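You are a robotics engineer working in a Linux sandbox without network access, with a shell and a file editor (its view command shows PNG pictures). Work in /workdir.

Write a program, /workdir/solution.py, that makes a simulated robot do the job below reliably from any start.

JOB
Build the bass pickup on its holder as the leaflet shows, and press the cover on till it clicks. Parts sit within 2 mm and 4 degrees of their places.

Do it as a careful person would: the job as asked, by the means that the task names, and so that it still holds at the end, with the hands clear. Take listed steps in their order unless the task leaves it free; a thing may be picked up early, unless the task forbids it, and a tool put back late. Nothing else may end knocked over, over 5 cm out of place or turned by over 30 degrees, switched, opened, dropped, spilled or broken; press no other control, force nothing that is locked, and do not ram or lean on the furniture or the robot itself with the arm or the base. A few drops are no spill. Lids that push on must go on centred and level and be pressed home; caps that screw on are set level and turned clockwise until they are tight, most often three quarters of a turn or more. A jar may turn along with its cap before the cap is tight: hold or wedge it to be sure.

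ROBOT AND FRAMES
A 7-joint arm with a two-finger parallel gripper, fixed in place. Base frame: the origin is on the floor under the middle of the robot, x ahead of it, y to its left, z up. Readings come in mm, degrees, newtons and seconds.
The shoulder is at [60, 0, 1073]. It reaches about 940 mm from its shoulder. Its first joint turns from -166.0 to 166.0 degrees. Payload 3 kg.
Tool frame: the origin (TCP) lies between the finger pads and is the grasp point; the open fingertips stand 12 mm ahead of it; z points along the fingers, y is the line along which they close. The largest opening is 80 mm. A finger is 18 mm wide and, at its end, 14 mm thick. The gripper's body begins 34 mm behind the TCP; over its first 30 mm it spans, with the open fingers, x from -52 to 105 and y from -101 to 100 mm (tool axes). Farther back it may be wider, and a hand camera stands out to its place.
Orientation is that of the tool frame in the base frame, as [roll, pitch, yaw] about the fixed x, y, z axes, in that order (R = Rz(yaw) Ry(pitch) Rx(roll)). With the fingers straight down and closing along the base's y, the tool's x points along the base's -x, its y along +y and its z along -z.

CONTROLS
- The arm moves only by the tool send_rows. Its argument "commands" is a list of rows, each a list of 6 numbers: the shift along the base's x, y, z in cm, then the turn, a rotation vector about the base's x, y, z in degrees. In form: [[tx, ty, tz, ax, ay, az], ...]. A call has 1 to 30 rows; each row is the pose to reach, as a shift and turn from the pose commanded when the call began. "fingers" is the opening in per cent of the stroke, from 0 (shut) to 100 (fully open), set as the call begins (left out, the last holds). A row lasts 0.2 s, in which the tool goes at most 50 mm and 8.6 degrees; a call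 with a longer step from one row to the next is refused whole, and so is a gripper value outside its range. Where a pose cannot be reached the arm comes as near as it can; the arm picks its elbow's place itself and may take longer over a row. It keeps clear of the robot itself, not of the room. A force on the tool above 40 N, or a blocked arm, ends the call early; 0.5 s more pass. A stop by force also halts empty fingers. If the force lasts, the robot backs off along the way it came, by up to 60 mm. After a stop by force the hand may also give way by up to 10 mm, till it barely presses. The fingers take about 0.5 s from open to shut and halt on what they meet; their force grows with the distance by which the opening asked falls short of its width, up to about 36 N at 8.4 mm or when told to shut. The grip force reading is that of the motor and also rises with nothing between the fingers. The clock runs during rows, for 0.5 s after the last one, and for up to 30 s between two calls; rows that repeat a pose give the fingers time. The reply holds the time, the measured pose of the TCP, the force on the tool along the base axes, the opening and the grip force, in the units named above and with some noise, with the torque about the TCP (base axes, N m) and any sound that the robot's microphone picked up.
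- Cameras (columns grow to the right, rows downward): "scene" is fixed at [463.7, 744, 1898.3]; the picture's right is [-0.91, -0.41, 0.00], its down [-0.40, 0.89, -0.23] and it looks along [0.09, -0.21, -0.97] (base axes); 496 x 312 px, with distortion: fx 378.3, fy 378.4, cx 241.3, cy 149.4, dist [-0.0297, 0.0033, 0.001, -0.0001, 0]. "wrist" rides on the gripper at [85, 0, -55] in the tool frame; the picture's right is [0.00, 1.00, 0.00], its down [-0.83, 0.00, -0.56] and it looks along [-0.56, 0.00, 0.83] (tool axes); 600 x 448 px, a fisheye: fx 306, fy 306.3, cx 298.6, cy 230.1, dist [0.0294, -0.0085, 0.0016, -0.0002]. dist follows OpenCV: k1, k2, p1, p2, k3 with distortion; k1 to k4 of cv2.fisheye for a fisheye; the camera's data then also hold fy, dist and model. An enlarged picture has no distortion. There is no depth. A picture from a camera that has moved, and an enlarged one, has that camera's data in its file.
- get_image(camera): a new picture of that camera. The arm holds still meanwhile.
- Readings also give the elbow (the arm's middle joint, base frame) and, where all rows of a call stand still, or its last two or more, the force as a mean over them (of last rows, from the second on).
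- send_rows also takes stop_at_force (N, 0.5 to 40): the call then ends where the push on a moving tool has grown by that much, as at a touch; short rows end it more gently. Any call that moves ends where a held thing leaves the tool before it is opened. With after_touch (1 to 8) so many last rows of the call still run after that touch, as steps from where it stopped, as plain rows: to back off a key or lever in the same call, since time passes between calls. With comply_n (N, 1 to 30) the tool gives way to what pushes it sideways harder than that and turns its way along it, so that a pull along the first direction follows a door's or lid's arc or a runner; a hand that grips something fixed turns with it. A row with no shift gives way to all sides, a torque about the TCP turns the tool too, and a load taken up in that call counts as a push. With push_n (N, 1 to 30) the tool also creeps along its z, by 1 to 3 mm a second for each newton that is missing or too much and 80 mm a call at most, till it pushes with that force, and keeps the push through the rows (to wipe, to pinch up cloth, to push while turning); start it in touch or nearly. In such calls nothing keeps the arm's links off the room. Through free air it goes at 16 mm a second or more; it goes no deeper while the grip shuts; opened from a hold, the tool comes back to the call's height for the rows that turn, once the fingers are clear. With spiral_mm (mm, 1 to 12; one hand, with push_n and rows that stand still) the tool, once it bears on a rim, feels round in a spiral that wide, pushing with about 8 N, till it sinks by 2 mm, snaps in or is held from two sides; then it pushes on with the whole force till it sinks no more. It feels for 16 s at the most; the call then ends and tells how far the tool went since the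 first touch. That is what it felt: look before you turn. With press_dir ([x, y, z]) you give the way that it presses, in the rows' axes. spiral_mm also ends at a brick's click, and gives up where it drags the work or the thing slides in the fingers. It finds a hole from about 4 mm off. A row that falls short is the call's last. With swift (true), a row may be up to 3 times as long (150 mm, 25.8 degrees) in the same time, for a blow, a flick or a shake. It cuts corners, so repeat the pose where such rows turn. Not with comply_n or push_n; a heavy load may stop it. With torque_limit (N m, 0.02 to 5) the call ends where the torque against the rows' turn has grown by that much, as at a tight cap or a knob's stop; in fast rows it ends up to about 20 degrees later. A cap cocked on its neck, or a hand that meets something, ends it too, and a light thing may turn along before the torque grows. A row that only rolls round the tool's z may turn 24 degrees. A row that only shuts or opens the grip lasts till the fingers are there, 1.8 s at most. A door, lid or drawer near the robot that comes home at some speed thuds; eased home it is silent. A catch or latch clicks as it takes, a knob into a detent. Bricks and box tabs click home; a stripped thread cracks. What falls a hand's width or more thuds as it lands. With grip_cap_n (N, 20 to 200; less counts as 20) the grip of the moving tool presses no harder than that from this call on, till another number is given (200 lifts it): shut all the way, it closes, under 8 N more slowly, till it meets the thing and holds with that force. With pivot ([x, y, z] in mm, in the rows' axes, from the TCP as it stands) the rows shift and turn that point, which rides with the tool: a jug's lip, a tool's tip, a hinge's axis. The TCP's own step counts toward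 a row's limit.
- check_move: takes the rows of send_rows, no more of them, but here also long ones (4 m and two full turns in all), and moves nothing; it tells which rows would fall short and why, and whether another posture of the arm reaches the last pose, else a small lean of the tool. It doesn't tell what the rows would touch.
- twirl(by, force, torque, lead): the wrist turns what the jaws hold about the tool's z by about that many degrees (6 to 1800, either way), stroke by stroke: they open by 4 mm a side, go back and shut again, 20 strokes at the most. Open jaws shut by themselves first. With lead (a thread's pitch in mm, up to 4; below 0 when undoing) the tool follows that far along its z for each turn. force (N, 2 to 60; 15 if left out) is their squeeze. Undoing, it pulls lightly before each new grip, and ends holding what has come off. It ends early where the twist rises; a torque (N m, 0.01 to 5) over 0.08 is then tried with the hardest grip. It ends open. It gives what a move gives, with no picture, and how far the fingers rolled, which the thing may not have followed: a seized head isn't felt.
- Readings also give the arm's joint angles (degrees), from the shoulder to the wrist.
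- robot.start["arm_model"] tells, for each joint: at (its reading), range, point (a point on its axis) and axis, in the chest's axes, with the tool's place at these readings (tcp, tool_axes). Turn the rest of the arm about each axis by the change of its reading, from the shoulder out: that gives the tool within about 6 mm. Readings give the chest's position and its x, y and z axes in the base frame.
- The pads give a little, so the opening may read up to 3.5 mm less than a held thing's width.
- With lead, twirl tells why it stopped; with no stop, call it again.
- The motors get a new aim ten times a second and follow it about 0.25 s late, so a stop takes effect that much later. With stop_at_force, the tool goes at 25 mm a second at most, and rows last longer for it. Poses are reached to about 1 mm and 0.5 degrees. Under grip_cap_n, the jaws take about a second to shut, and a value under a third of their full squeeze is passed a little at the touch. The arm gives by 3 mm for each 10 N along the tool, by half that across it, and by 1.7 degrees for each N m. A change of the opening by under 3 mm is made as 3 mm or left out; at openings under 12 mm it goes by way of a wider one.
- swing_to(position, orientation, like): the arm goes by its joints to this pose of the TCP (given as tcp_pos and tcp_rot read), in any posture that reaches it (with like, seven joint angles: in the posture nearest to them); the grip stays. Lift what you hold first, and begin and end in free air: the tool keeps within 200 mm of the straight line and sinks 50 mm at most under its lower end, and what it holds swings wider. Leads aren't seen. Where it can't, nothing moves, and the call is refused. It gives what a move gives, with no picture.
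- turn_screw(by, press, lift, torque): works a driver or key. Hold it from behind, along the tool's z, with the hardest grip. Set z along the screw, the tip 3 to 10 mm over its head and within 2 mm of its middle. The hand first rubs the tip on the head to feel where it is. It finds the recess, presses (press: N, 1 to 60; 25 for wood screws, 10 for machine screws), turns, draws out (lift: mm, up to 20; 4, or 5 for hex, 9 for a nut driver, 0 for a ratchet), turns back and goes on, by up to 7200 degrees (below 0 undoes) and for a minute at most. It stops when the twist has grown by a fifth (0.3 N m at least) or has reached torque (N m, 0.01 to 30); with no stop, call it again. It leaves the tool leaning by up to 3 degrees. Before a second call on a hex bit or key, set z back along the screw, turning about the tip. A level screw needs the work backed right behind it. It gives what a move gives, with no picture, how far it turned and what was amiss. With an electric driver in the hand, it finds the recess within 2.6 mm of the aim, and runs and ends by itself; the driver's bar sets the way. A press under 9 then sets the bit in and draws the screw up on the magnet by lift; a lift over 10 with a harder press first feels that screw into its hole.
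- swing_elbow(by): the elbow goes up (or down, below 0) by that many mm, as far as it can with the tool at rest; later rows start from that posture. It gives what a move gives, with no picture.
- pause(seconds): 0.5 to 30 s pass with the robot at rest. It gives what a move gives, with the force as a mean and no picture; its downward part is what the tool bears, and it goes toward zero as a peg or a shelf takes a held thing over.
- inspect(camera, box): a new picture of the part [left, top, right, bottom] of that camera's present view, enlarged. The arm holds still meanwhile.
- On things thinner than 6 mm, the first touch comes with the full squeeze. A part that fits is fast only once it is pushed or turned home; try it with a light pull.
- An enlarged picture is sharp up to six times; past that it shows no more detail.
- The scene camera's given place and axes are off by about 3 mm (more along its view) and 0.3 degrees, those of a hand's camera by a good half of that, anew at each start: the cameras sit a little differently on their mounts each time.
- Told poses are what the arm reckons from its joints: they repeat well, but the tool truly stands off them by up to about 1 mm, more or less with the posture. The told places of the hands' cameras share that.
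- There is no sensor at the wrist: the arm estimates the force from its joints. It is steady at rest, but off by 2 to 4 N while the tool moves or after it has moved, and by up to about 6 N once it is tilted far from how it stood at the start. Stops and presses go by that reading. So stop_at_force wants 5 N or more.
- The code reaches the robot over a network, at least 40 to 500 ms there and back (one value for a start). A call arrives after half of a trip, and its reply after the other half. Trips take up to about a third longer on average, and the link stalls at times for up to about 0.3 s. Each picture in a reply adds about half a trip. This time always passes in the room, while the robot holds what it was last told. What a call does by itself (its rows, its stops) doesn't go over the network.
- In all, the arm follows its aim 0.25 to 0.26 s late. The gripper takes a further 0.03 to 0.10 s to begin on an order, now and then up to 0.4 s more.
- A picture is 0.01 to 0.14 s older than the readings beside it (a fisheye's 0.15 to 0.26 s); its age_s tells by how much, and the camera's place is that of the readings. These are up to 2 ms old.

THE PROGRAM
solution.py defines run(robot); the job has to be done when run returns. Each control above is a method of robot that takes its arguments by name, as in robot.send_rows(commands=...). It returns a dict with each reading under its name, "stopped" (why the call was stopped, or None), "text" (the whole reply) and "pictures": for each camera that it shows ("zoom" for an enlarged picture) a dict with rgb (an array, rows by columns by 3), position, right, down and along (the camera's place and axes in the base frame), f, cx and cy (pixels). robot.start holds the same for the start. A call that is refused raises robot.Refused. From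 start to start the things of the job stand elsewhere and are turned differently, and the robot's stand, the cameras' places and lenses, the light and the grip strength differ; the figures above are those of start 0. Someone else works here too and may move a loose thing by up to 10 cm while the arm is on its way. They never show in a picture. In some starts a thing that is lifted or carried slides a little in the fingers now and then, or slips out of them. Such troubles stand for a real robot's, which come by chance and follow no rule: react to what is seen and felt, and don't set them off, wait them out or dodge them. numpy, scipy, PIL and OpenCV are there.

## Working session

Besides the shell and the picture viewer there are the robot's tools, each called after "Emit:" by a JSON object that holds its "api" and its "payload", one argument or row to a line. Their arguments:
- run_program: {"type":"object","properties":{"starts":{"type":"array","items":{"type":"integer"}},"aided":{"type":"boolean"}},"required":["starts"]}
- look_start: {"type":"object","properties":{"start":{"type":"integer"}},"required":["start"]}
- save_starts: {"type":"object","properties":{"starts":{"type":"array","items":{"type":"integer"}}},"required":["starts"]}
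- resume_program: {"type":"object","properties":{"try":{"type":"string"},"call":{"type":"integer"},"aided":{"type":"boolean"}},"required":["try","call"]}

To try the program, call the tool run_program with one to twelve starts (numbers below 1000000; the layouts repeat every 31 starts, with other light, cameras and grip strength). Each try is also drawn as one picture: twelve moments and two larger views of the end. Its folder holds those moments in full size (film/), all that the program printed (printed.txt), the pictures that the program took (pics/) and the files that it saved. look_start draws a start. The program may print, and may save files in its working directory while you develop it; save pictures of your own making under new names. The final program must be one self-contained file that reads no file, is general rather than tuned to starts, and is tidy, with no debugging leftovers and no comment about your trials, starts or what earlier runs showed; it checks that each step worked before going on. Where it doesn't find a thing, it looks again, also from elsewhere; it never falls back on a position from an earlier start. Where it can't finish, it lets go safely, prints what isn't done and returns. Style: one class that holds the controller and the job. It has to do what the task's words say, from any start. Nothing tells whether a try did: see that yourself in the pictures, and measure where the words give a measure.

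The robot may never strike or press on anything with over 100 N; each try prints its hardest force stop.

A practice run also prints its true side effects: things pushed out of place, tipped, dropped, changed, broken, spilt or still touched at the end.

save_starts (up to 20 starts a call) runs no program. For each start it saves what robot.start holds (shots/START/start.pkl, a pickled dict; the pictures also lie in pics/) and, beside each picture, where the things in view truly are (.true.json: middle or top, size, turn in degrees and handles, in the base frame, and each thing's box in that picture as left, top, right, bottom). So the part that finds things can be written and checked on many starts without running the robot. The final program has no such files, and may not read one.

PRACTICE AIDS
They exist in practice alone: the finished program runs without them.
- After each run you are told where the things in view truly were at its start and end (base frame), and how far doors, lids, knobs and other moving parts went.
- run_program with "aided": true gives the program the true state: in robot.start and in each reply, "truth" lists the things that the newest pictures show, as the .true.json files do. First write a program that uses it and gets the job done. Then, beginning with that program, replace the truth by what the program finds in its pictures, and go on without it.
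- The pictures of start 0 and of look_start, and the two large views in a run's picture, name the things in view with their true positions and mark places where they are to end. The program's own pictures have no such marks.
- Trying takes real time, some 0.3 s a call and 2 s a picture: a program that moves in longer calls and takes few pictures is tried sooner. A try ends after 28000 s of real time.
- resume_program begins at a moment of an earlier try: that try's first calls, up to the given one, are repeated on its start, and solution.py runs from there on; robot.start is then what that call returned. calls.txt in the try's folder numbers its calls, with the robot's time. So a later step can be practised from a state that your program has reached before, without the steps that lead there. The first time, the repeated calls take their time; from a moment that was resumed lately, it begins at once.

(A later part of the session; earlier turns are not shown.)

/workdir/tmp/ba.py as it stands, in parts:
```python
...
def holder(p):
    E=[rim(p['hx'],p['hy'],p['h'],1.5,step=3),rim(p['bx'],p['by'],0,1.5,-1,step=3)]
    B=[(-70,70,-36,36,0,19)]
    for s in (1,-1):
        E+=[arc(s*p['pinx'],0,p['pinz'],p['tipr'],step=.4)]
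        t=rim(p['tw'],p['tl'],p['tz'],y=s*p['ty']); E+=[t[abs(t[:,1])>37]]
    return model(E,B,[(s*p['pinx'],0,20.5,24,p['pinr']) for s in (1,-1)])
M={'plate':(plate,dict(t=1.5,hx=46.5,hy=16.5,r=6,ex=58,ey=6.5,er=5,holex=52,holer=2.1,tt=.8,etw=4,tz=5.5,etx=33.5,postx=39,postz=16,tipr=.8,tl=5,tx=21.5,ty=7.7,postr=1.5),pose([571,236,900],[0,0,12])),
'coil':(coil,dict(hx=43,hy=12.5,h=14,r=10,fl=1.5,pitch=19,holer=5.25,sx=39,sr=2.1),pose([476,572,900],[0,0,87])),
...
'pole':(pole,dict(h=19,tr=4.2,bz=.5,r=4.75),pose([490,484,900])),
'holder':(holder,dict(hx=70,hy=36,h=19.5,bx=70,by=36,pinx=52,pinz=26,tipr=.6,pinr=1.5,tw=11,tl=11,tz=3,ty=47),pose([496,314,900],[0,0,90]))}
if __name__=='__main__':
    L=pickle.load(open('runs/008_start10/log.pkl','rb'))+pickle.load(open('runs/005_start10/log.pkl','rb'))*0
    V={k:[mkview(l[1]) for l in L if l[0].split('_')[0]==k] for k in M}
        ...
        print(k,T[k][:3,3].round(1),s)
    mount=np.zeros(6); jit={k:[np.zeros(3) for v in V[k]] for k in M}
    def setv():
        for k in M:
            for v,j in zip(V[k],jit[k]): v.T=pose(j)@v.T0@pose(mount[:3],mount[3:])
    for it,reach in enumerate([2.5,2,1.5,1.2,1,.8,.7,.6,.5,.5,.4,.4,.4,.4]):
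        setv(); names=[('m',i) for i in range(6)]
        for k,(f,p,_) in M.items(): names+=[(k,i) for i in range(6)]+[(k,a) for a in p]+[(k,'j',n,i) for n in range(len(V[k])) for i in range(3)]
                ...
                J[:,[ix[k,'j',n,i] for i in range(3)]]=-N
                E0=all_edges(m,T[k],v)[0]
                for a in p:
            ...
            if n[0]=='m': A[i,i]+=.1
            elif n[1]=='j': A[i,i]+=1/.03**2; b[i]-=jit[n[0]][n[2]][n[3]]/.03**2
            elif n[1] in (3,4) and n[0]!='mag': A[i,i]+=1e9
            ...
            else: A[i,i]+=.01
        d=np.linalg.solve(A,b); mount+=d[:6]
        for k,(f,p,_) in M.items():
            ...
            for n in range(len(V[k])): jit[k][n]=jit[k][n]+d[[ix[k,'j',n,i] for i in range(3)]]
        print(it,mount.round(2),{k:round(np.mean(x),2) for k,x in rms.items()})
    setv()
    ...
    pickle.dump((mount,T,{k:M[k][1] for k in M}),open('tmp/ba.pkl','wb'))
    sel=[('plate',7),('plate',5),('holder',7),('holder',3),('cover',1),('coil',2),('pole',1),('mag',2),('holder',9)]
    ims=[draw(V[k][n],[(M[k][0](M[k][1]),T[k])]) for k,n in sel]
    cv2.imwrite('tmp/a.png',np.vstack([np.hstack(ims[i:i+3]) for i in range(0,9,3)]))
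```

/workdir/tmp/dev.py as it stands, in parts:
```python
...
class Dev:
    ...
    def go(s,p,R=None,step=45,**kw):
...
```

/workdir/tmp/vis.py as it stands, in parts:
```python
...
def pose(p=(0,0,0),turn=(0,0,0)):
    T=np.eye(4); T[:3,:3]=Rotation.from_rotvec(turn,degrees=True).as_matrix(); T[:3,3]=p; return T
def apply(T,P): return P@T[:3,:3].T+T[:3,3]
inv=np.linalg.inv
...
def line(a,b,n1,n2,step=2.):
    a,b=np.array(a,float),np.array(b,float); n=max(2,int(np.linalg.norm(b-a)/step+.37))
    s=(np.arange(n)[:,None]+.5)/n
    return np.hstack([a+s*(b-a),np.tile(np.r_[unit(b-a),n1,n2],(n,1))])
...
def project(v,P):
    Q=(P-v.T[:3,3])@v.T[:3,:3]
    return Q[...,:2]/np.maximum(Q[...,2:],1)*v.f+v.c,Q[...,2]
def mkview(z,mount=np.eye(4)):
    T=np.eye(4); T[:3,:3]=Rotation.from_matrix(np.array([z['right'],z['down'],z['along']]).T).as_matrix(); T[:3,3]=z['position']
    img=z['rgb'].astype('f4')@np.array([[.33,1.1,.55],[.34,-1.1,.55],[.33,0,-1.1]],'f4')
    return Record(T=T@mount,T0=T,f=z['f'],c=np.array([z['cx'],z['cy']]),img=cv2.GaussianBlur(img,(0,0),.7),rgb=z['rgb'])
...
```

View /workdir/tmp/a.png

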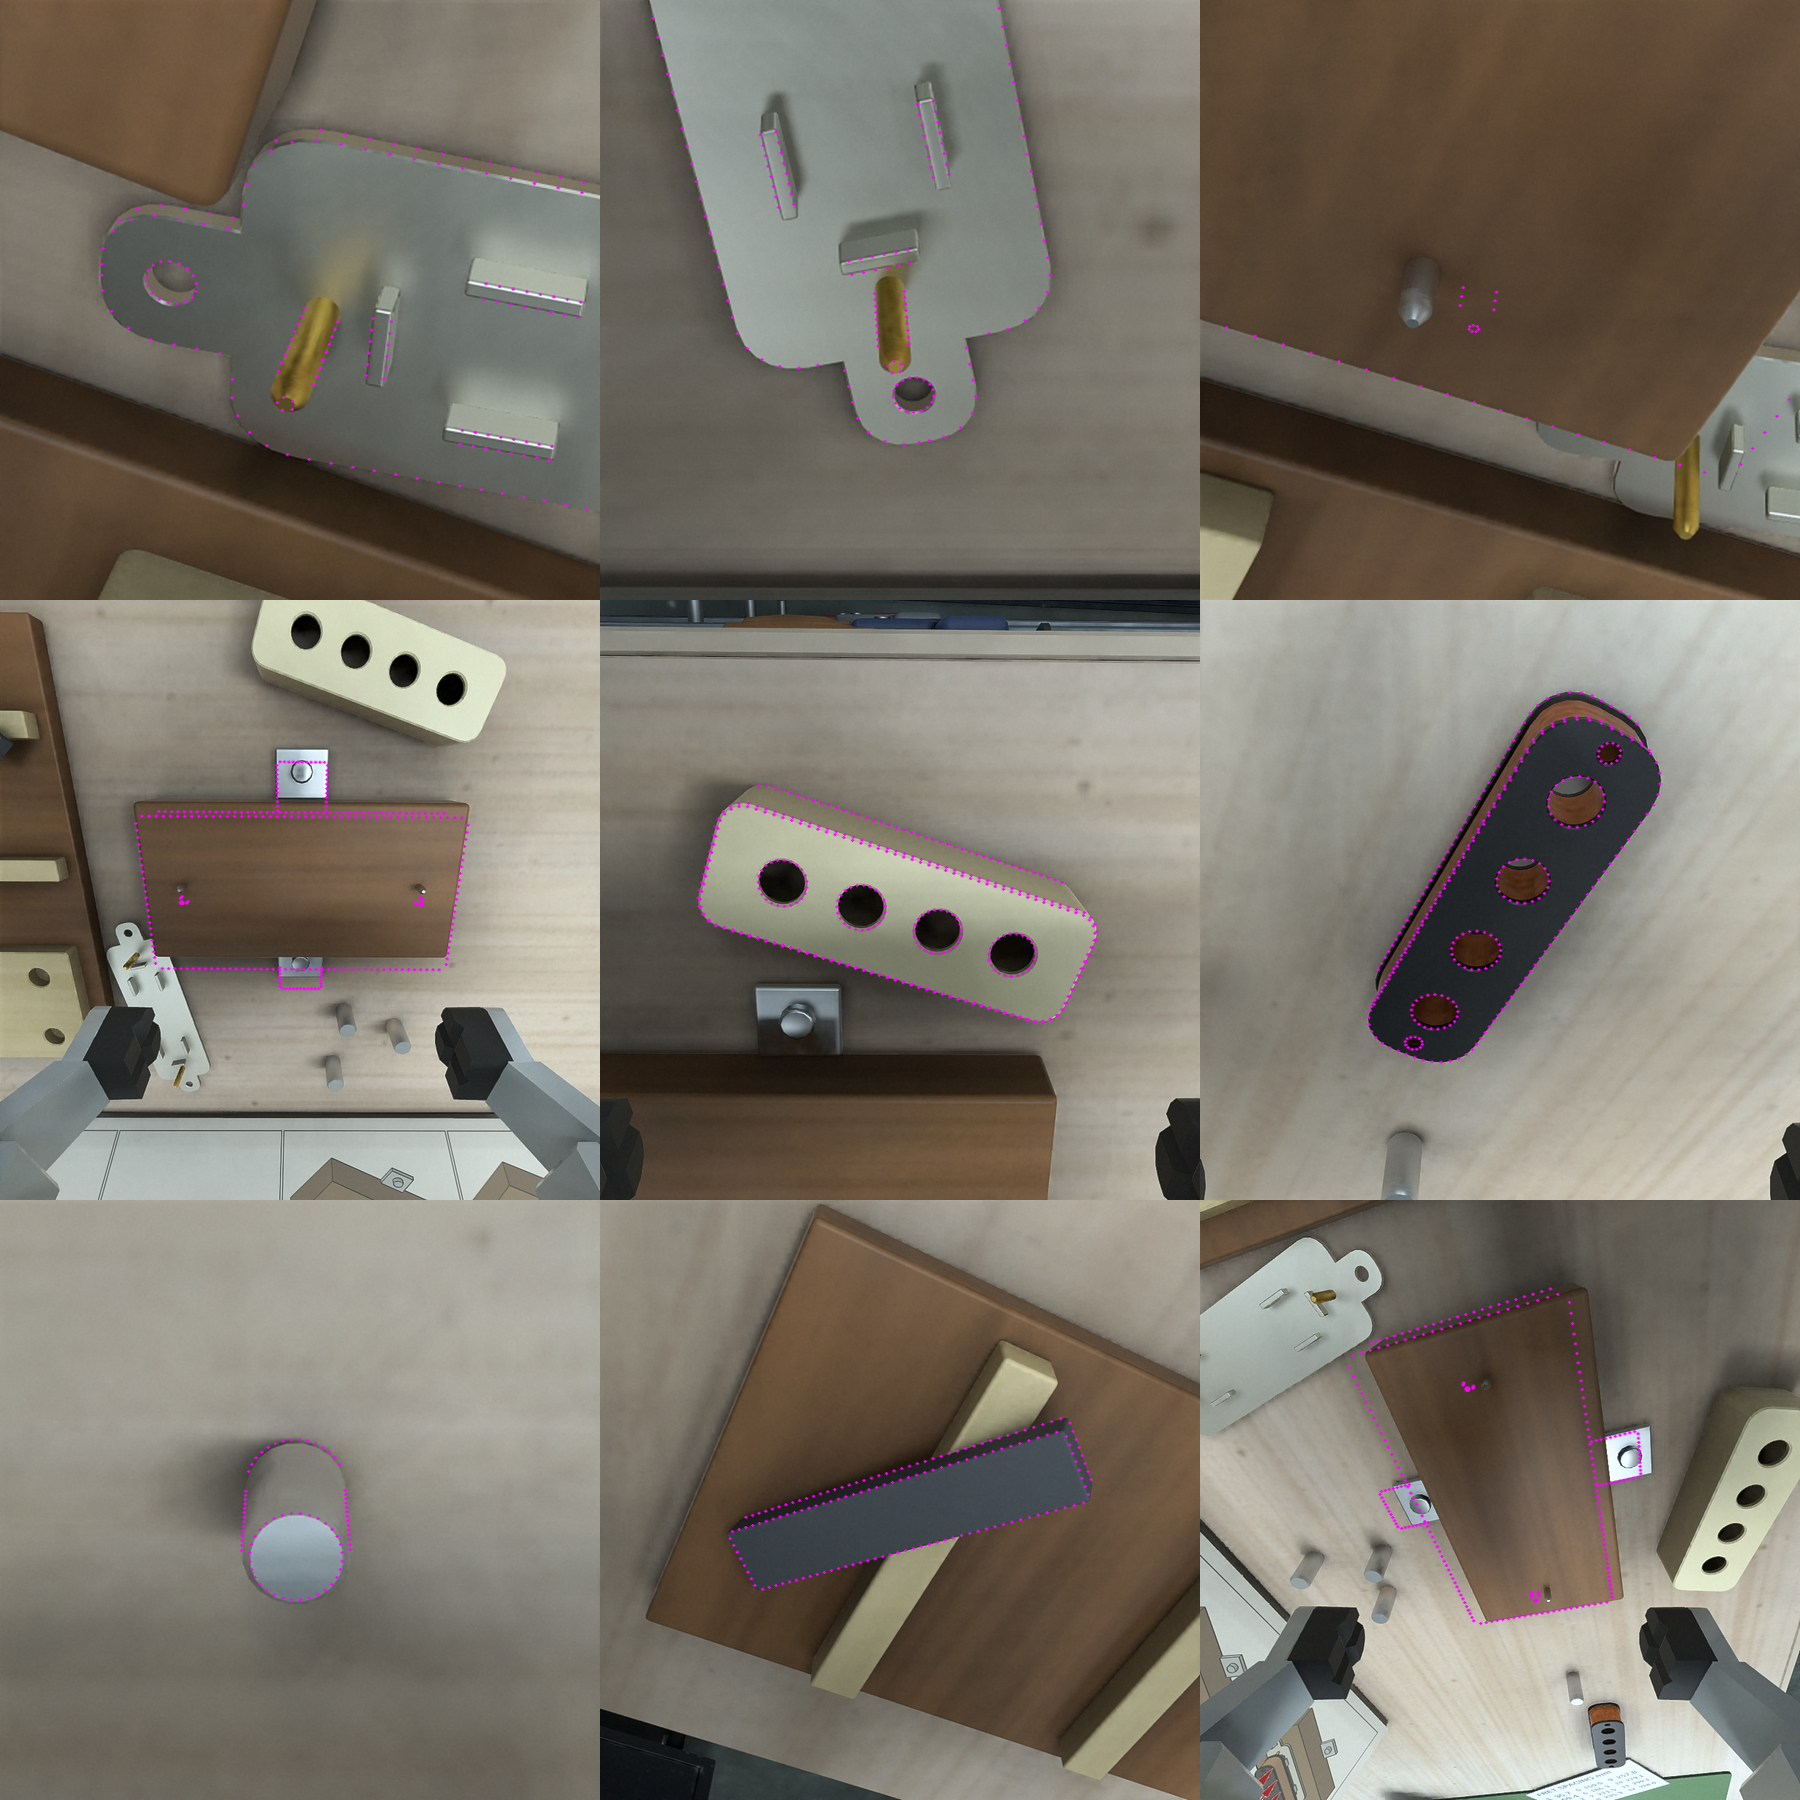

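```bash
cd /workdir; sed -i 's/pose(\[496,314,900\]/pose([488,314,900]/; s/\.5,\.5,\.4,\.4,\.4,\.4\])/.5,.5]+[.45]*25)/; s/t=1.5,hx=46.5/t=2,hx=46.5/; s/tz=5.5,etx/tz=6,etx/; s/        print(it,mount/        if it%8==0: print(it,mount/' tmp/ba.py
python3 - <<'E'
s=open('tmp/ba.py').read()
s=s.replace("    sel=[('plate',7),('plate',5),('holder',7),('holder',3),('cover',1),('coil',2),('pole',1),('mag',2),('holder',9)]","    sel=[('holder',7),('holder',3),('holder',4)]").replace("range(0,9,3)","range(0,3,3)")
open('tmp/ba.py','w').write(s)
E
python3 tmp/ba.py; cat > tmp/fing.py <<'E'
import sys,pickle; sys.path.insert(0,'/workdir/tmp')
from vis import *
mount,T,P=pickle.load(open('tmp/ba.pkl','rb'))
L=pickle.load(open('runs/008_start10/log.pkl','rb'))
ims=[]
for l in L[1:3]:
    v=mkview(l[1],pose(mount[:3],mount[3:])); H=np.eye(4); H[:3,:3]=Rotation.from_euler('xyz',l[2]['tcp_rot'],degrees=True).as_matrix(); H[:3,3]=l[2]['tcp_pos']
    w=l[2]['grip_width']/2; print(w*2, (inv(H)@v.T0).round(4))
    im=(255*(v.rgb[:,:,::-1]/255.)**.5).astype('u1').copy()
    for s in (1,-1):
        for y0,y1,x,z0,z1,col in [(w,w+9.5,9,-6,12,(255,0,255))]:
            c=np.array([[a,s*b,d] for a in (-x,x) for b in (y0,y1) for d in (z0,z1)]); uv=project(v,apply(H,c))[0]
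            for i in range(8):
                for j in (1,2,4):
                    if i<i^j: cv2.line(im,tuple(np.int32(uv[i])),tuple(np.int32(uv[i^j])),col,1)
    ims.append(im)
a=cv2.imread('tmp/a.png'); cv2.imwrite('tmp/a.png',np.vstack([a,np.hstack(ims+[ims[0]*0])]))
E
python3 tmp/fing.py
```

```text
plate [570.8 235.1 902.6] 0.4860099361164575
coil [475.3 572.  902.4] 0.4531871321607634
cover [402.1 342.6 902.2] 0.3709914528008434
mag [415.6 172.7 918.8] 0.45132120212517884
pole [489.5 483.2 902.7] 0.44599841259347994
holder [487.8 314.5 903.7] 0.3419106060926394
0 [-0.02 -0.36  0.09  0.13  0.1  -0.12] {'plate': np.float64(0.73), 'coil': np.float64(0.76), 'cover': np.float64(0.75), 'mag': np.float64(0.75), 'pole': np.float64(0.6), 'holder': np.float64(0.6)}
8 [ 0.06 -1.2  -0.07  0.16  0.13 -0.12] {'plate': np.float64(0.69), 'coil': np.float64(0.6), 'cover': np.float64(0.59), 'mag': np.float64(0.81), 'pole': np.float64(0.64), 'holder': np.float64(0.52)}
16 [ 0.2  -1.43 -0.2   0.11  0.08 -0.08] {'plate': np.float64(0.68), 'coil': np.float64(0.63), 'cover': np.float64(0.63), 'mag': np.float64(0.81), 'pole': np.float64(0.65), 'holder': np.float64(0.51)}
24 [ 0.22 -1.47 -0.2   0.1   0.07 -0.08] {'plate': np.float64(0.68), 'coil': np.float64(0.63), 'cover': np.float64(0.71), 'mag': np.float64(0.82), 'pole': np.float64(0.66), 'holder': np.float64(0.51)}
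32 [ 0.22 -1.47 -0.2   0.1   0.07 -0.08] {'plate': np.float64(0.68), 'coil': np.float64(0.63), 'cover': np.float64(0.71), 'mag': np.float64(0.82), 'pole': np.float64(0.66), 'holder': np.float64(0.51)}
plate [570.38 235.52 900.13] {'t': 1.93, 'hx': 46.69, 'hy': 16.57, 'r': 6.49, 'ex': 58.28, 'ey': 6.47, 'er': 5.37, 'holex': 52.36, 'holer': 2.16, 'tt': 0.76, 'etw': 4.0, 'tz': 6.12, 'etx': 33.56, 'postx': 39.31, 'postz': 16.23, 'tipr': 0.68, 'tl': 5.0, 'tx': 21.5, 'ty': 7.76, 'postr': 1.51} jit [0.02 0.04 0.02]
coil [475.17 572.29 900.07] {'hx': 43.26, 'hy': 12.52, 'h': 13.89, 'r': 9.42, 'fl': 1.26, 'pitch': 19.14, 'holer': 5.03, 'sx': 39.32, 'sr': 1.91} jit [0.04 0.01 0.01]
cover [401.51 342.72 899.92] {'hx': 46.19, 'hy': 15.47, 'h': 23.46, 'r': 6.59, 'ch': 0.61, 'pitch': 19.15, 'holer': 5.94} jit [0.04 0.02 0.03]
mag [415.3  172.82 916.61] {'hx': 32.11, 'hy': 6.25, 'h': 5.96} jit [0.03 0.04 0.03]
pole [489.45 483.72 900.17] {'h': 19.11, 'tr': 4.06, 'bz': 0.39, 'r': 4.79} jit [0.03 0.01 0.01]
holder [487.35 314.63 901.42] {'hx': 70.56, 'hy': 36.15, 'h': 19.6, 'bx': 70.59, 'by': 36.23, 'pinx': 52.44, 'pinz': 26.27, 'tipr': 0.91, 'pinr': 1.63, 'tw': 11.24, 'tl': 11.16, 'tz': 1.56, 'ty': 47.16} jit [0.02 0.02 0.01]Traceback (most recent call last):
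  File "/workdir/tmp/fing.py", line 7, in <module>
    v=mkview(l[1],pose(mount[:3],mount[3:])); H=np.eye(4); H[:3,:3]=Rotation.from_euler('xyz',l[2]['tcp_rot'],degrees=True).as_matrix(); H[:3,3]=l[2]['tcp_pos']
                                                                    ~~~~~~~~~~~~~~~~~~~^^^^^^^^^^^^^^^^^^^^^^^^^^^^^^^^^^^^
  File "scipy/spatial/transform/_rotation.pyx", line 1428, in scipy.spatial.transform._rotation.Rotation.from_euler
  File "scipy/spatial/transform/_rotation.pyx", line 541, in scipy.spatial.transform._rotation._format_angles
ValueError: Expected `angles` to be at most 2-dimensional with width equal to number of axes specified, got () for shape
```

View /workdir/tmp/a.png

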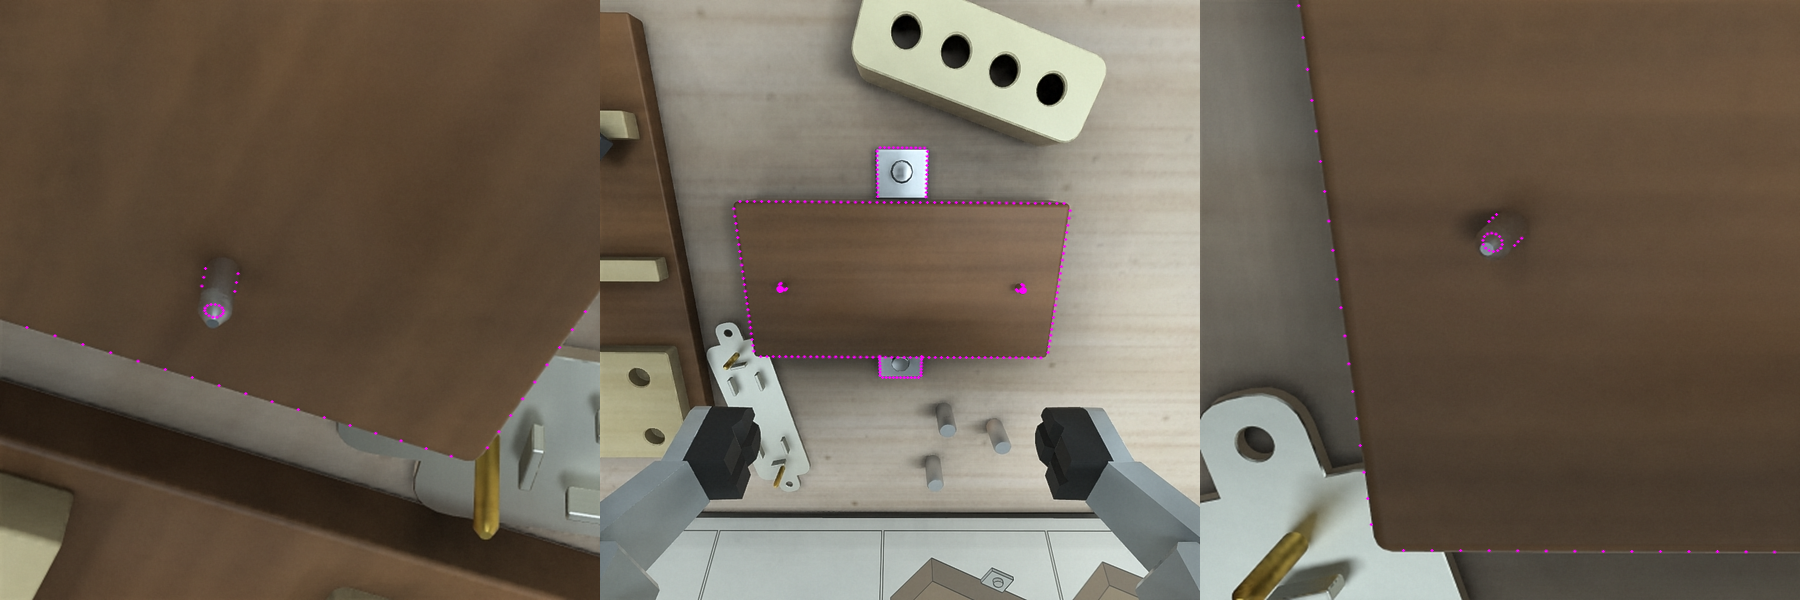

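```bash
cd /workdir; python3 - <<'E'
s=open('tmp/ba.py').read()
s=s.replace("mount=np.zeros(6);","mount=np.zeros(7);").replace("v.T=pose(j)@v.T0@pose(mount[:3],mount[3:])","v.T=pose(j)@v.T0@pose(mount[:3],mount[3:6]); v.f=v.__dict__.setdefault('f0',v.f)*(1+mount[6]/100)")
s=s.replace("[('m',i) for i in range(6)]","[('m',i) for i in range(7)]").replace("mount+=d[:6]","mount+=d[:7]")
s=s.replace("                E0=all_edges","                J[:,6]=(Nc[:,:2]*apply(inv(v.T),P)[:,:2]).sum(1)/100\n                E0=all_edges")
s=s.replace("h=19.5,bx=70,by=36,pinx=52,pinz=26","h=21.3,bx=70,by=36,pinx=52,pinz=29").replace("20.5,24,p['pinr']","22.5,26,p['pinr']")
s=s.replace("pickle.load(open('runs/005_start10/log.pkl','rb'))*0","pickle.load(open('runs/005_start10/log.pkl','rb'))*int(sys.argv[1])").replace("1/.03**2","1/JS**2").replace("/.03**2","/JS**2").replace("if __name__=='__main__':","if __name__=='__main__':\n    JS=float(sys.argv[2])")
open('tmp/ba.py','w').write(s)
E
python3 tmp/ba.py 0 .03 | tail -7;python3 tmp/ba.py 1 .01 | tail -7; python3 - <<'E'
import pickle,numpy as np
from scipy.spatial.transform import Rotation as R
for s in range(0,8):
    d=pickle.load(open(f'/workdir/shots/{s}/start.pkl','rb')); z=d['pictures']['wrist']
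    H=R.from_euler('xyz',d['tcp_rot'],degrees=True).as_matrix()
    print((H.T@(z['position']-d['tcp_pos'])).round(2),(H.T@z['along']).round(4),z['f'],z['fy'],z['cx'],z['cy'],z['dist'])
E
```

```text
32 [ 0.21 -1.45  0.4   0.11  0.08 -0.09 -0.36] {'plate': np.float64(0.68), 'coil': np.float64(0.64), 'cover': np.float64(0.71), 'mag': np.float64(0.81), 'pole': np.float64(0.66), 'holder': np.float64(0.6)}
plate [570.39 235.52 900.16] {'t': 1.92, 'hx': 46.65, 'hy': 16.56, 'r': 6.47, 'ex': 58.24, 'ey': 6.47, 'er': 5.35, 'holex': 52.34, 'holer': 2.16, 'tt': 0.76, 'etw': 4.0, 'tz': 6.1, 'etx': 33.55, 'postx': 39.3, 'postz': 16.21, 'tipr': 0.67, 'tl': 5.0, 'tx': 21.5, 'ty': 7.75, 'postr': 1.51} jit [0.02 0.04 0.02]
coil [475.15 572.29 900.18] {'hx': 43.25, 'hy': 12.54, 'h': 13.8, 'r': 9.49, 'fl': 1.18, 'pitch': 19.13, 'holer': 5.03, 'sx': 39.29, 'sr': 1.92} jit [0.04 0.01 0.01]
cover [401.5  342.72 899.95] {'hx': 46.15, 'hy': 15.46, 'h': 23.46, 'r': 6.58, 'ch': 0.61, 'pitch': 19.14, 'holer': 5.93} jit [0.04 0.02 0.03]
mag [415.3  172.82 916.62] {'hx': 32.1, 'hy': 6.25, 'h': 5.96} jit [0.03 0.04 0.03]
pole [489.45 483.72 900.18] {'h': 19.11, 'tr': 4.06, 'bz': 0.39, 'r': 4.79} jit [0.03 0.01 0.01]
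holder [487.36 314.62 899.14] {'hx': 70.48, 'hy': 36.1, 'h': 21.95, 'bx': 70.31, 'by': 36.35, 'pinx': 52.34, 'pinz': 30.13, 'tipr': 0.59, 'pinr': 1.63, 'tw': 11.15, 'tl': 11.17, 'tz': 3.84, 'ty': 47.17} jit [0.02 0.02 0.01]
32 [ 0.14 -1.09  1.26  0.15  0.11 -0.09 -0.19] {'plate': np.float64(0.59), 'coil': np.float64(0.5), 'cover': np.float64(0.55), 'mag': np.float64(0.72), 'pole': np.float64(0.5), 'holder': np.float64(0.55)}
plate [570.36 235.55 900.52] {'t': 1.99, 'hx': 46.25, 'hy': 16.35, 'r': 6.44, 'ex': 57.7, 'ey': 6.37, 'er': 5.27, 'holex': 51.87, 'holer': 2.13, 'tt': 0.76, 'etw': 4.0, 'tz': 6.12, 'etx': 33.23, 'postx': 38.94, 'postz': 16.14, 'tipr': 0.66, 'tl': 5.0, 'tx': 21.5, 'ty': 7.67, 'postr': 1.49} jit [0.   0.01 0.  ]
coil [475.22 572.26 900.72] {'hx': 42.86, 'hy': 12.41, 'h': 13.68, 'r': 9.39, 'fl': 1.13, 'pitch': 18.94, 'holer': 4.98, 'sx': 38.97, 'sr': 1.95} jit [0.01 0.   0.  ]
cover [401.51 342.65 900.5 ] {'hx': 45.72, 'hy': 15.28, 'h': 23.24, 'r': 6.49, 'ch': 0.58, 'pitch': 18.96, 'holer': 5.19} jit [0.01 0.01 0.01]
mag [415.34 172.84 917.13] {'hx': 31.87, 'hy': 6.19, 'h': 5.88} jit [0.01 0.01 0.  ]
pole [489.51 483.68 900.68] {'h': 19.08, 'tr': 4.02, 'bz': 0.42, 'r': 4.74} jit [0. 0. 0.]
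holder [487.45 314.59 900.79] {'hx': 69.81, 'hy': 35.85, 'h': 20.53, 'bx': 69.75, 'by': 36.42, 'pinx': 51.86, 'pinz': 28.84, 'tipr': 0.58, 'pinr': 1.6, 'tw': 11.42, 'tl': 11.02, 'tz': 2.19, 'ty': 47.02} jit [0. 0. 0.]
[ 84.8   -0.65 -55.1 ] [-5.621e-01 -5.000e-04  8.271e-01] 306.0 306.3 298.6 230.1 [ 0.0294 -0.0085  0.0016 -0.0002]
[ 84.8   0.5 -55.2] [-5.624e-01 -3.000e-04  8.269e-01] 306.0 306.3 298.6 230.1 [ 0.0294 -0.0085  0.0016 -0.0002]
[ 85.9   0.  -55.2] [-5.628e-01  4.000e-04  8.267e-01] 306.0 306.3 298.6 230.1 [ 0.0294 -0.0085  0.0016 -0.0002]
[ 84.3   -0.6  -54.95] [-0.5615 -0.0013  0.8275] 306.0 306.3 298.6 230.1 [ 0.0294 -0.0085  0.0016 -0.0002]
[ 85.3  -0.6 -55.4] [-0.5615  0.0017  0.8275] 306.0 306.3 298.6 230.1 [ 0.0294 -0.0085  0.0016 -0.0002]
[ 84.4   0.2 -55.1] [-5.611e-01  3.000e-04  8.277e-01] 306.0 306.3 298.6 230.1 [ 0.0294 -0.0085  0.0016 -0.0002]
[ 84.5   -0.35 -55.  ] [-0.5626  0.0026  0.8267] 306.0 306.3 298.6 230.1 [ 0.0294 -0.0085  0.0016 -0.0002]
[ 85.6   -0.15 -55.  ] [-5.621e-01  8.000e-04  8.271e-01] 306.0 306.3 298.6 230.1 [ 0.0294 -0.0085  0.0016 -0.0002]
```

```bash
cd /workdir; cat > solution.py <<'E'
import sys; sys.path.insert(0,'/workdir/tmp')
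from dev import *
def run(robot):
    d=Dev(robot); log=[]
    d.go(d.p+[0,0,100]); 
    for f,boxes in ((100,[[140,280,240,380],[360,280,460,380],[140,230,460,448]]),(30,[[220,290,380,400]])):
        d.go(d.p,fingers=f); r=d.go(d.p)
        for b in boxes: log.append((robot.inspect(camera='wrist',box=b)['pictures']['zoom'],{k:v for k,v in r.items() if k!='pictures'}))
    pickle.dump(log,open('log.pkl','wb'))
E
```

```text
(no output)
```

Emit:
{"api": "run_program", "payload": {
  "starts": [13,44,41,48,49,53,54,55]
}}

```text
start 13: the program ran to its end; ended at 5 s after 9 calls; force stops 0; side effects: none; picture: runs/009_start13/film.png
truly, at the start (base frame, mm): 
truly, at the end (base frame, mm):

start 44: the program ran to its end; ended at 5 s after 9 calls; force stops 0; side effects: none; picture: runs/009_start44/film.png
truly, at the start (base frame, mm): 
truly, at the end (base frame, mm):

start 41: the program ran to its end; ended at 9 s after 9 calls; force stops 0; side effects: none; picture: runs/009_start41/film.png
truly, at the start (base frame, mm): pickup baseplate middle [571.0, 236.0, 908.0], turned -168.0 degrees; bar magnet middle [415.0, 173.0, 919.0], turned 52.0 degrees; wound coil middle [476.0, 572.0, 907.0], turned 87.0 degrees; pole piece middle [579.0, 370.0, 909.0], turned -158.0 degrees; pole piece middle [605.0, 335.0, 909.0], turned -73.0 degrees; pole piece middle [490.0, 484.0, 909.0], turned -7.0 degrees; pole piece middle [568.0, 340.0, 909.0], turned -104.0 degrees; pickup cover middle [402.0, 343.0, 912.0], turned 72.0 degrees; fret spacing card middle [499.0, 698.0, 902.0], turned -152.0 degrees; blue bar clamp pad middle [341.0, 404.0, 747.0], slid to -0.0 (shut 0.0, open 25.0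); blue bar clamp jaw middle [340.0, 365.0, 734.0], slid to 0.0 (shut 0.0, open 420.0); blue bar clamp handle middle [341.0, 308.0, 747.0], turned to -0.0 degrees (shut 0.0, open 360.0); pickup parts board middle [488.0, 165.0, 908.0], turned -90.0 degrees
truly, at the end (base frame, mm): pickup baseplate middle [571.0, 236.0, 908.0], turned -168.0 degrees; bar magnet middle [415.0, 173.0, 919.0], turned 52.0 degrees; wound coil middle [476.0, 572.0, 907.0], turned 87.0 degrees; pole piece middle [579.0, 370.0, 909.0], turned -158.0 degrees; pole piece middle [605.0, 335.0, 909.0], turned -73.0 degrees; pole piece middle [490.0, 484.0, 909.0], turned -7.0 degrees; pole piece middle [568.0, 340.0, 909.0], turned -104.0 degrees; pickup cover middle [402.0, 343.0, 912.0], turned 72.0 degrees
truly, parts that move: blue bar clamp pad slides from 0 (shut) to 25 (open) mm: -0 at the start, -0 to -0 on the way, -0 at the end; blue bar clamp jaw slides from 0 (shut) to 420 (open) mm: 0 at the start, 0 to 0 on the way, 0 at the end; blue bar clamp handle turns from 0 (shut) to 360 (open) degrees: -0 at the start, -0 to -0 on the way, -0 at the end

start 48: the program ran to its end; ended at 7 s after 9 calls; force stops 0; side effects: none; picture: runs/009_start48/film.png
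truly, at the start (base frame, mm): pickup baseplate middle [522.0, 524.0, 917.0], turned 134.0 degrees; bar magnet middle [515.0, 311.0, 903.0], turned -137.0 degrees; wound coil middle [157.0, 596.0, 907.0], turned -41.0 degrees; pole piece middle [387.0, 584.0, 909.0], turned -46.0 degrees; pole piece middle [450.0, 545.0, 909.0], turned -119.0 degrees; pole piece middle [440.0, 594.0, 909.0], turned 159.0 degrees; pole piece middle [470.0, 430.0, 909.0], turned -72.0 degrees; pickup cover middle [308.0, 612.0, 912.0], turned -6.0 degrees; pickup parts board middle [511.0, 391.0, 908.0], turned -45.0 degrees; leaflet middle [514.0, 737.0, 1033.0], turned -49.0 degrees
truly, at the end (base frame, mm): pickup baseplate middle [522.0, 524.0, 917.0], turned 134.0 degrees; bar magnet middle [515.0, 311.0, 903.0], turned -137.0 degrees; wound coil middle [157.0, 596.0, 907.0], turned -41.0 degrees; pole piece middle [387.0, 584.0, 909.0], turned -46.0 degrees; pole piece middle [450.0, 545.0, 909.0], turned -119.0 degrees; pole piece middle [440.0, 594.0, 909.0], turned 159.0 degrees; pole piece middle [470.0, 430.0, 909.0], turned -72.0 degrees; pickup cover middle [308.0, 612.0, 912.0], turned -6.0 degrees; pickup parts board middle [511.0, 391.0, 908.0], turned -45.0 degrees

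start 49: the program ran to its end; ended at 5 s after 9 calls; force stops 0; side effects: none; picture: runs/009_start49/film.png
truly, at the start (base frame, mm): pickup baseplate middle [321.0, 367.0, 918.0], turned 169.0 degrees; bar magnet middle [350.0, 629.0, 903.0], turned 161.0 degrees; wound coil middle [88.0, 609.0, 907.0], turned 155.0 degrees; pole piece middle [416.0, 598.0, 909.0], turned -74.0 degrees; pole piece middle [416.0, 458.0, 909.0], turned 49.0 degrees; pole piece middle [301.0, 679.0, 909.0], turned 83.0 degrees; pole piece middle [457.0, 524.0, 909.0], turned -147.0 degrees; pickup cover middle [237.0, 671.0, 912.0], turned 137.0 degrees; fret spacing card middle [71.0, 776.0, 902.0], turned -107.0 degrees
truly, at the end (base frame, mm): pickup baseplate middle [321.0, 367.0, 918.0], turned 169.0 degrees; bar magnet middle [350.0, 629.0, 903.0], turned 161.0 degrees; wound coil middle [88.0, 609.0, 907.0], turned 155.0 degrees; pole piece middle [416.0, 598.0, 909.0], turned -74.0 degrees; pole piece middle [416.0, 458.0, 909.0], turned 49.0 degrees; pole piece middle [301.0, 679.0, 909.0], turned 83.0 degrees; pole piece middle [457.0, 524.0, 909.0], turned -147.0 degrees; pickup cover middle [237.0, 671.0, 912.0], turned 137.0 degrees

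start 53: the program ran to its end; ended at 5 s after 9 calls; force stops 0; side effects: none; picture: runs/009_start53/film.png
truly, at the start (base frame, mm): pickup baseplate middle [543.0, 184.0, 923.0], turned -25.0 degrees; bar magnet middle [614.0, 363.0, 903.0], turned 39.0 degrees; wound coil middle [516.0, 454.0, 907.0], turned 18.0 degrees; pole piece middle [378.0, 528.0, 909.0], turned 13.0 degrees; pole piece middle [321.0, 379.0, 909.0], turned -26.0 degrees; pole piece middle [397.0, 431.0, 909.0], turned -125.0 degrees; pole piece middle [438.0, 461.0, 909.0], turned 35.0 degrees; pickup cover middle [327.0, 569.0, 912.0], turned -110.0 degrees; fret spacing card middle [213.0, 635.0, 902.0], turned -107.0 degrees; mahogany offcut middle [16.0, 706.0, 933.0], turned -90.0 degrees; blue pencil middle [169.0, 745.0, 906.0], turned -117.0 degrees; blue masking tape roll middle [268.0, 794.0, 971.0], turned -45.0 degrees; inner handscrew handle middle [168.0, 814.0, 927.0], turned to -0.0 degrees (shut 0.0, open 360.0); wooden handscrew clamp middle [226.0, 811.0, 925.0], turned -108.0 degrees; outer handscrew handle middle [341.0, 758.0, 926.0], turned to -0.0 degrees (shut 0.0, open 360.0); handscrew jaw middle [278.0, 810.0, 925.0], turned to -0.0 degrees (shut -12.0, open 38.0)
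truly, at the end (base frame, mm): pickup baseplate middle [543.0, 184.0, 923.0], turned -25.0 degrees; bar magnet middle [614.0, 363.0, 903.0], turned 39.0 degrees; wound coil middle [516.0, 454.0, 907.0], turned 18.0 degrees; pole piece middle [378.0, 528.0, 909.0], turned 13.0 degrees; pole piece middle [321.0, 379.0, 909.0], turned -26.0 degrees; pole piece middle [397.0, 431.0, 909.0], turned -125.0 degrees; pole piece middle [438.0, 461.0, 909.0], turned 35.0 degrees; pickup cover middle [327.0, 569.0, 912.0], turned -110.0 degrees; mahogany offcut middle [16.0, 706.0, 933.0], turned -90.0 degrees; fret spacing card middle [213.0, 635.0, 902.0], turned -107.0 degrees; blue pencil middle [169.0, 745.0, 906.0], turned -117.0 degrees
truly, parts that move: inner handscrew handle turns from 0 (shut) to 360 (open) degrees: -0 at the start, -0 to -0 on the way, -0 at the end; outer handscrew handle turns from 0 (shut) to 360 (open) degrees: -0 at the start, -0 to -0 on the way, -0 at the end; handscrew jaw turns from -12 (shut) to 38 (open) degrees: -0 at the start, -0 to -0 on the way, -0 at the end

start 54: the program ran to its end; ended at 5 s after 9 calls; force stops 0; side effects: none; picture: runs/009_start54/film.png
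truly, at the start (base frame, mm): pickup baseplate middle [421.0, 335.0, 913.0], turned -106.0 degrees; bar magnet middle [582.0, 364.0, 903.0], turned 67.0 degrees; wound coil middle [420.0, 547.0, 907.0], turned -172.0 degrees; pole piece middle [566.0, 462.0, 909.0], turned 172.0 degrees; pole piece middle [602.0, 443.0, 909.0], turned -35.0 degrees; pole piece middle [388.0, 459.0, 909.0], turned -84.0 degrees; pickup cover middle [547.0, 601.0, 912.0], turned 95.0 degrees
truly, at the end (base frame, mm): pickup baseplate middle [421.0, 335.0, 913.0], turned -106.0 degrees; bar magnet middle [582.0, 364.0, 903.0], turned 67.0 degrees; wound coil middle [420.0, 547.0, 907.0], turned -172.0 degrees; pole piece middle [566.0, 462.0, 909.0], turned 172.0 degrees; pole piece middle [602.0, 443.0, 909.0], turned -35.0 degrees; pole piece middle [544.0, 383.0, 909.0], turned -13.0 degrees; pickup cover middle [547.0, 601.0, 912.0], turned 95.0 degrees

start 55: the program ran to its end; ended at 8 s after 9 calls; force stops 0; side effects: none; picture: runs/009_start55/film.png
truly, at the start (base frame, mm): pickup baseplate middle [533.0, 268.0, 913.0], turned 38.0 degrees; bar magnet middle [322.0, 465.0, 903.0], turned -146.0 degrees; wound coil middle [296.0, 405.0, 907.0], turned 145.0 degrees; pole piece middle [373.0, 330.0, 909.0], turned 108.0 degrees; pole piece middle [518.0, 504.0, 909.0], turned -124.0 degrees; pole piece middle [464.0, 482.0, 909.0], turned 18.0 degrees; pole piece middle [380.0, 537.0, 909.0], turned 22.0 degrees; pickup cover middle [273.0, 545.0, 912.0], turned 113.0 degrees; pickup parts board middle [516.0, 331.0, 908.0], turned -52.0 degrees; leaflet middle [591.0, 599.0, 1033.0], turned -45.0 degrees
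truly, at the end (base frame, mm): pickup baseplate middle [533.0, 268.0, 913.0], turned 38.0 degrees; bar magnet middle [322.0, 465.0, 903.0], turned -146.0 degrees; wound coil middle [296.0, 405.0, 907.0], turned 145.0 degrees; pole piece middle [373.0, 330.0, 909.0], turned 108.0 degrees; pole piece middle [518.0, 504.0, 909.0], turned -124.0 degrees; pole piece middle [464.0, 482.0, 909.0], turned 18.0 degrees; pole piece middle [380.0, 537.0, 909.0], turned 22.0 degrees; pickup cover middle [273.0, 545.0, 912.0], turned 113.0 degrees
```

```bash
cd /workdir; cat > tmp/fing.py <<'E'
import sys,pickle,glob; sys.path.insert(0,'/workdir/tmp')
from vis import *
def load(f):
    out=[]
    for z,r in pickle.load(open(f,'rb')):
        v=mkview(z); H=np.eye(4); H[:3,:3]=Rotation.from_euler('xyz',r['tcp_rot'],degrees=True).as_matrix(); H[:3,3]=r['tcp_pos']
        v.T=inv(H)@v.T; v.w=r['grip_width']; out.append(v)
    return out
if __name__=='__main__':
  ims=[]
  for n,f in enumerate(sorted(glob.glob('runs/009*/log.pkl'))):
    V=load(f); print(f,V[0].T[:3,3].round(2),V[3].T[:3,3].round(2),V[0].T[:3,2].round(4),V[0].w,V[3].w)
    if n in (1,5):
      for v in (V[0],V[1],V[3]):
        w=v.w/2; im=(255*(v.rgb[:,:,::-1]/255.)**.55).astype('u1').copy()
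        for s in (1,-1):
            c=np.array([[a,s*b,d] for a in (-9,9) for b in (w,w+9.5) for d in (-6,12)]); uv=project(v,c)[0]
            for i in range(8):
                for j in (1,2,4):
                    if i<i^j: cv2.line(im,tuple(np.int32(uv[i])),tuple(np.int32(uv[i^j])),(255,0,255),1)
        ims.append(im)
  cv2.imwrite('tmp/a.png',np.vstack([np.hstack(ims[:3]),np.hstack(ims[3:])]))
E
python3 tmp/fing.py
```

```text
runs/009_start13/log.pkl [ 85.01  -0.9  -55.2 ] [ 85.01  -1.   -55.2 ] [-5.620e-01 -8.000e-04  8.271e-01] 80.0 23.8
runs/009_start41/log.pkl [ 84.    0.  -55.4] [ 84.    0.  -55.4] [-5.610e-01 -3.000e-04  8.278e-01] 80.1 24.0
runs/009_start44/log.pkl [ 85.4   -0.7  -55.25] [ 85.4   -0.7  -55.25] [-0.5616 -0.001   0.8274] 80.1 24.2
runs/009_start48/log.pkl [ 84.4   -0.35 -55.1 ] [ 84.4   -0.35 -55.2 ] [-5.623e-01  8.000e-04  8.270e-01] 80.0 24.1
runs/009_start49/log.pkl [ 85.1   -1.06 -55.2 ] [ 85.2   -1.05 -55.2 ] [-5.623e-01 -1.000e-04  8.269e-01] 80.0 24.2
runs/009_start53/log.pkl [ 85.7  -0.7 -55.1] [ 85.7  -0.7 -55.1] [-0.5609  0.001   0.8279] 80.1 23.7
runs/009_start54/log.pkl [ 85.2   0.9 -55. ] [ 85.2   0.9 -55. ] [-5.611e-01 -3.000e-04  8.277e-01] 80.1 23.8
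runs/009_start55/log.pkl [ 84.7    0.74 -55.15] [ 84.7    0.74 -55.15] [-5.606e-01 -8.000e-04  8.281e-01] 79.9 24.1
```

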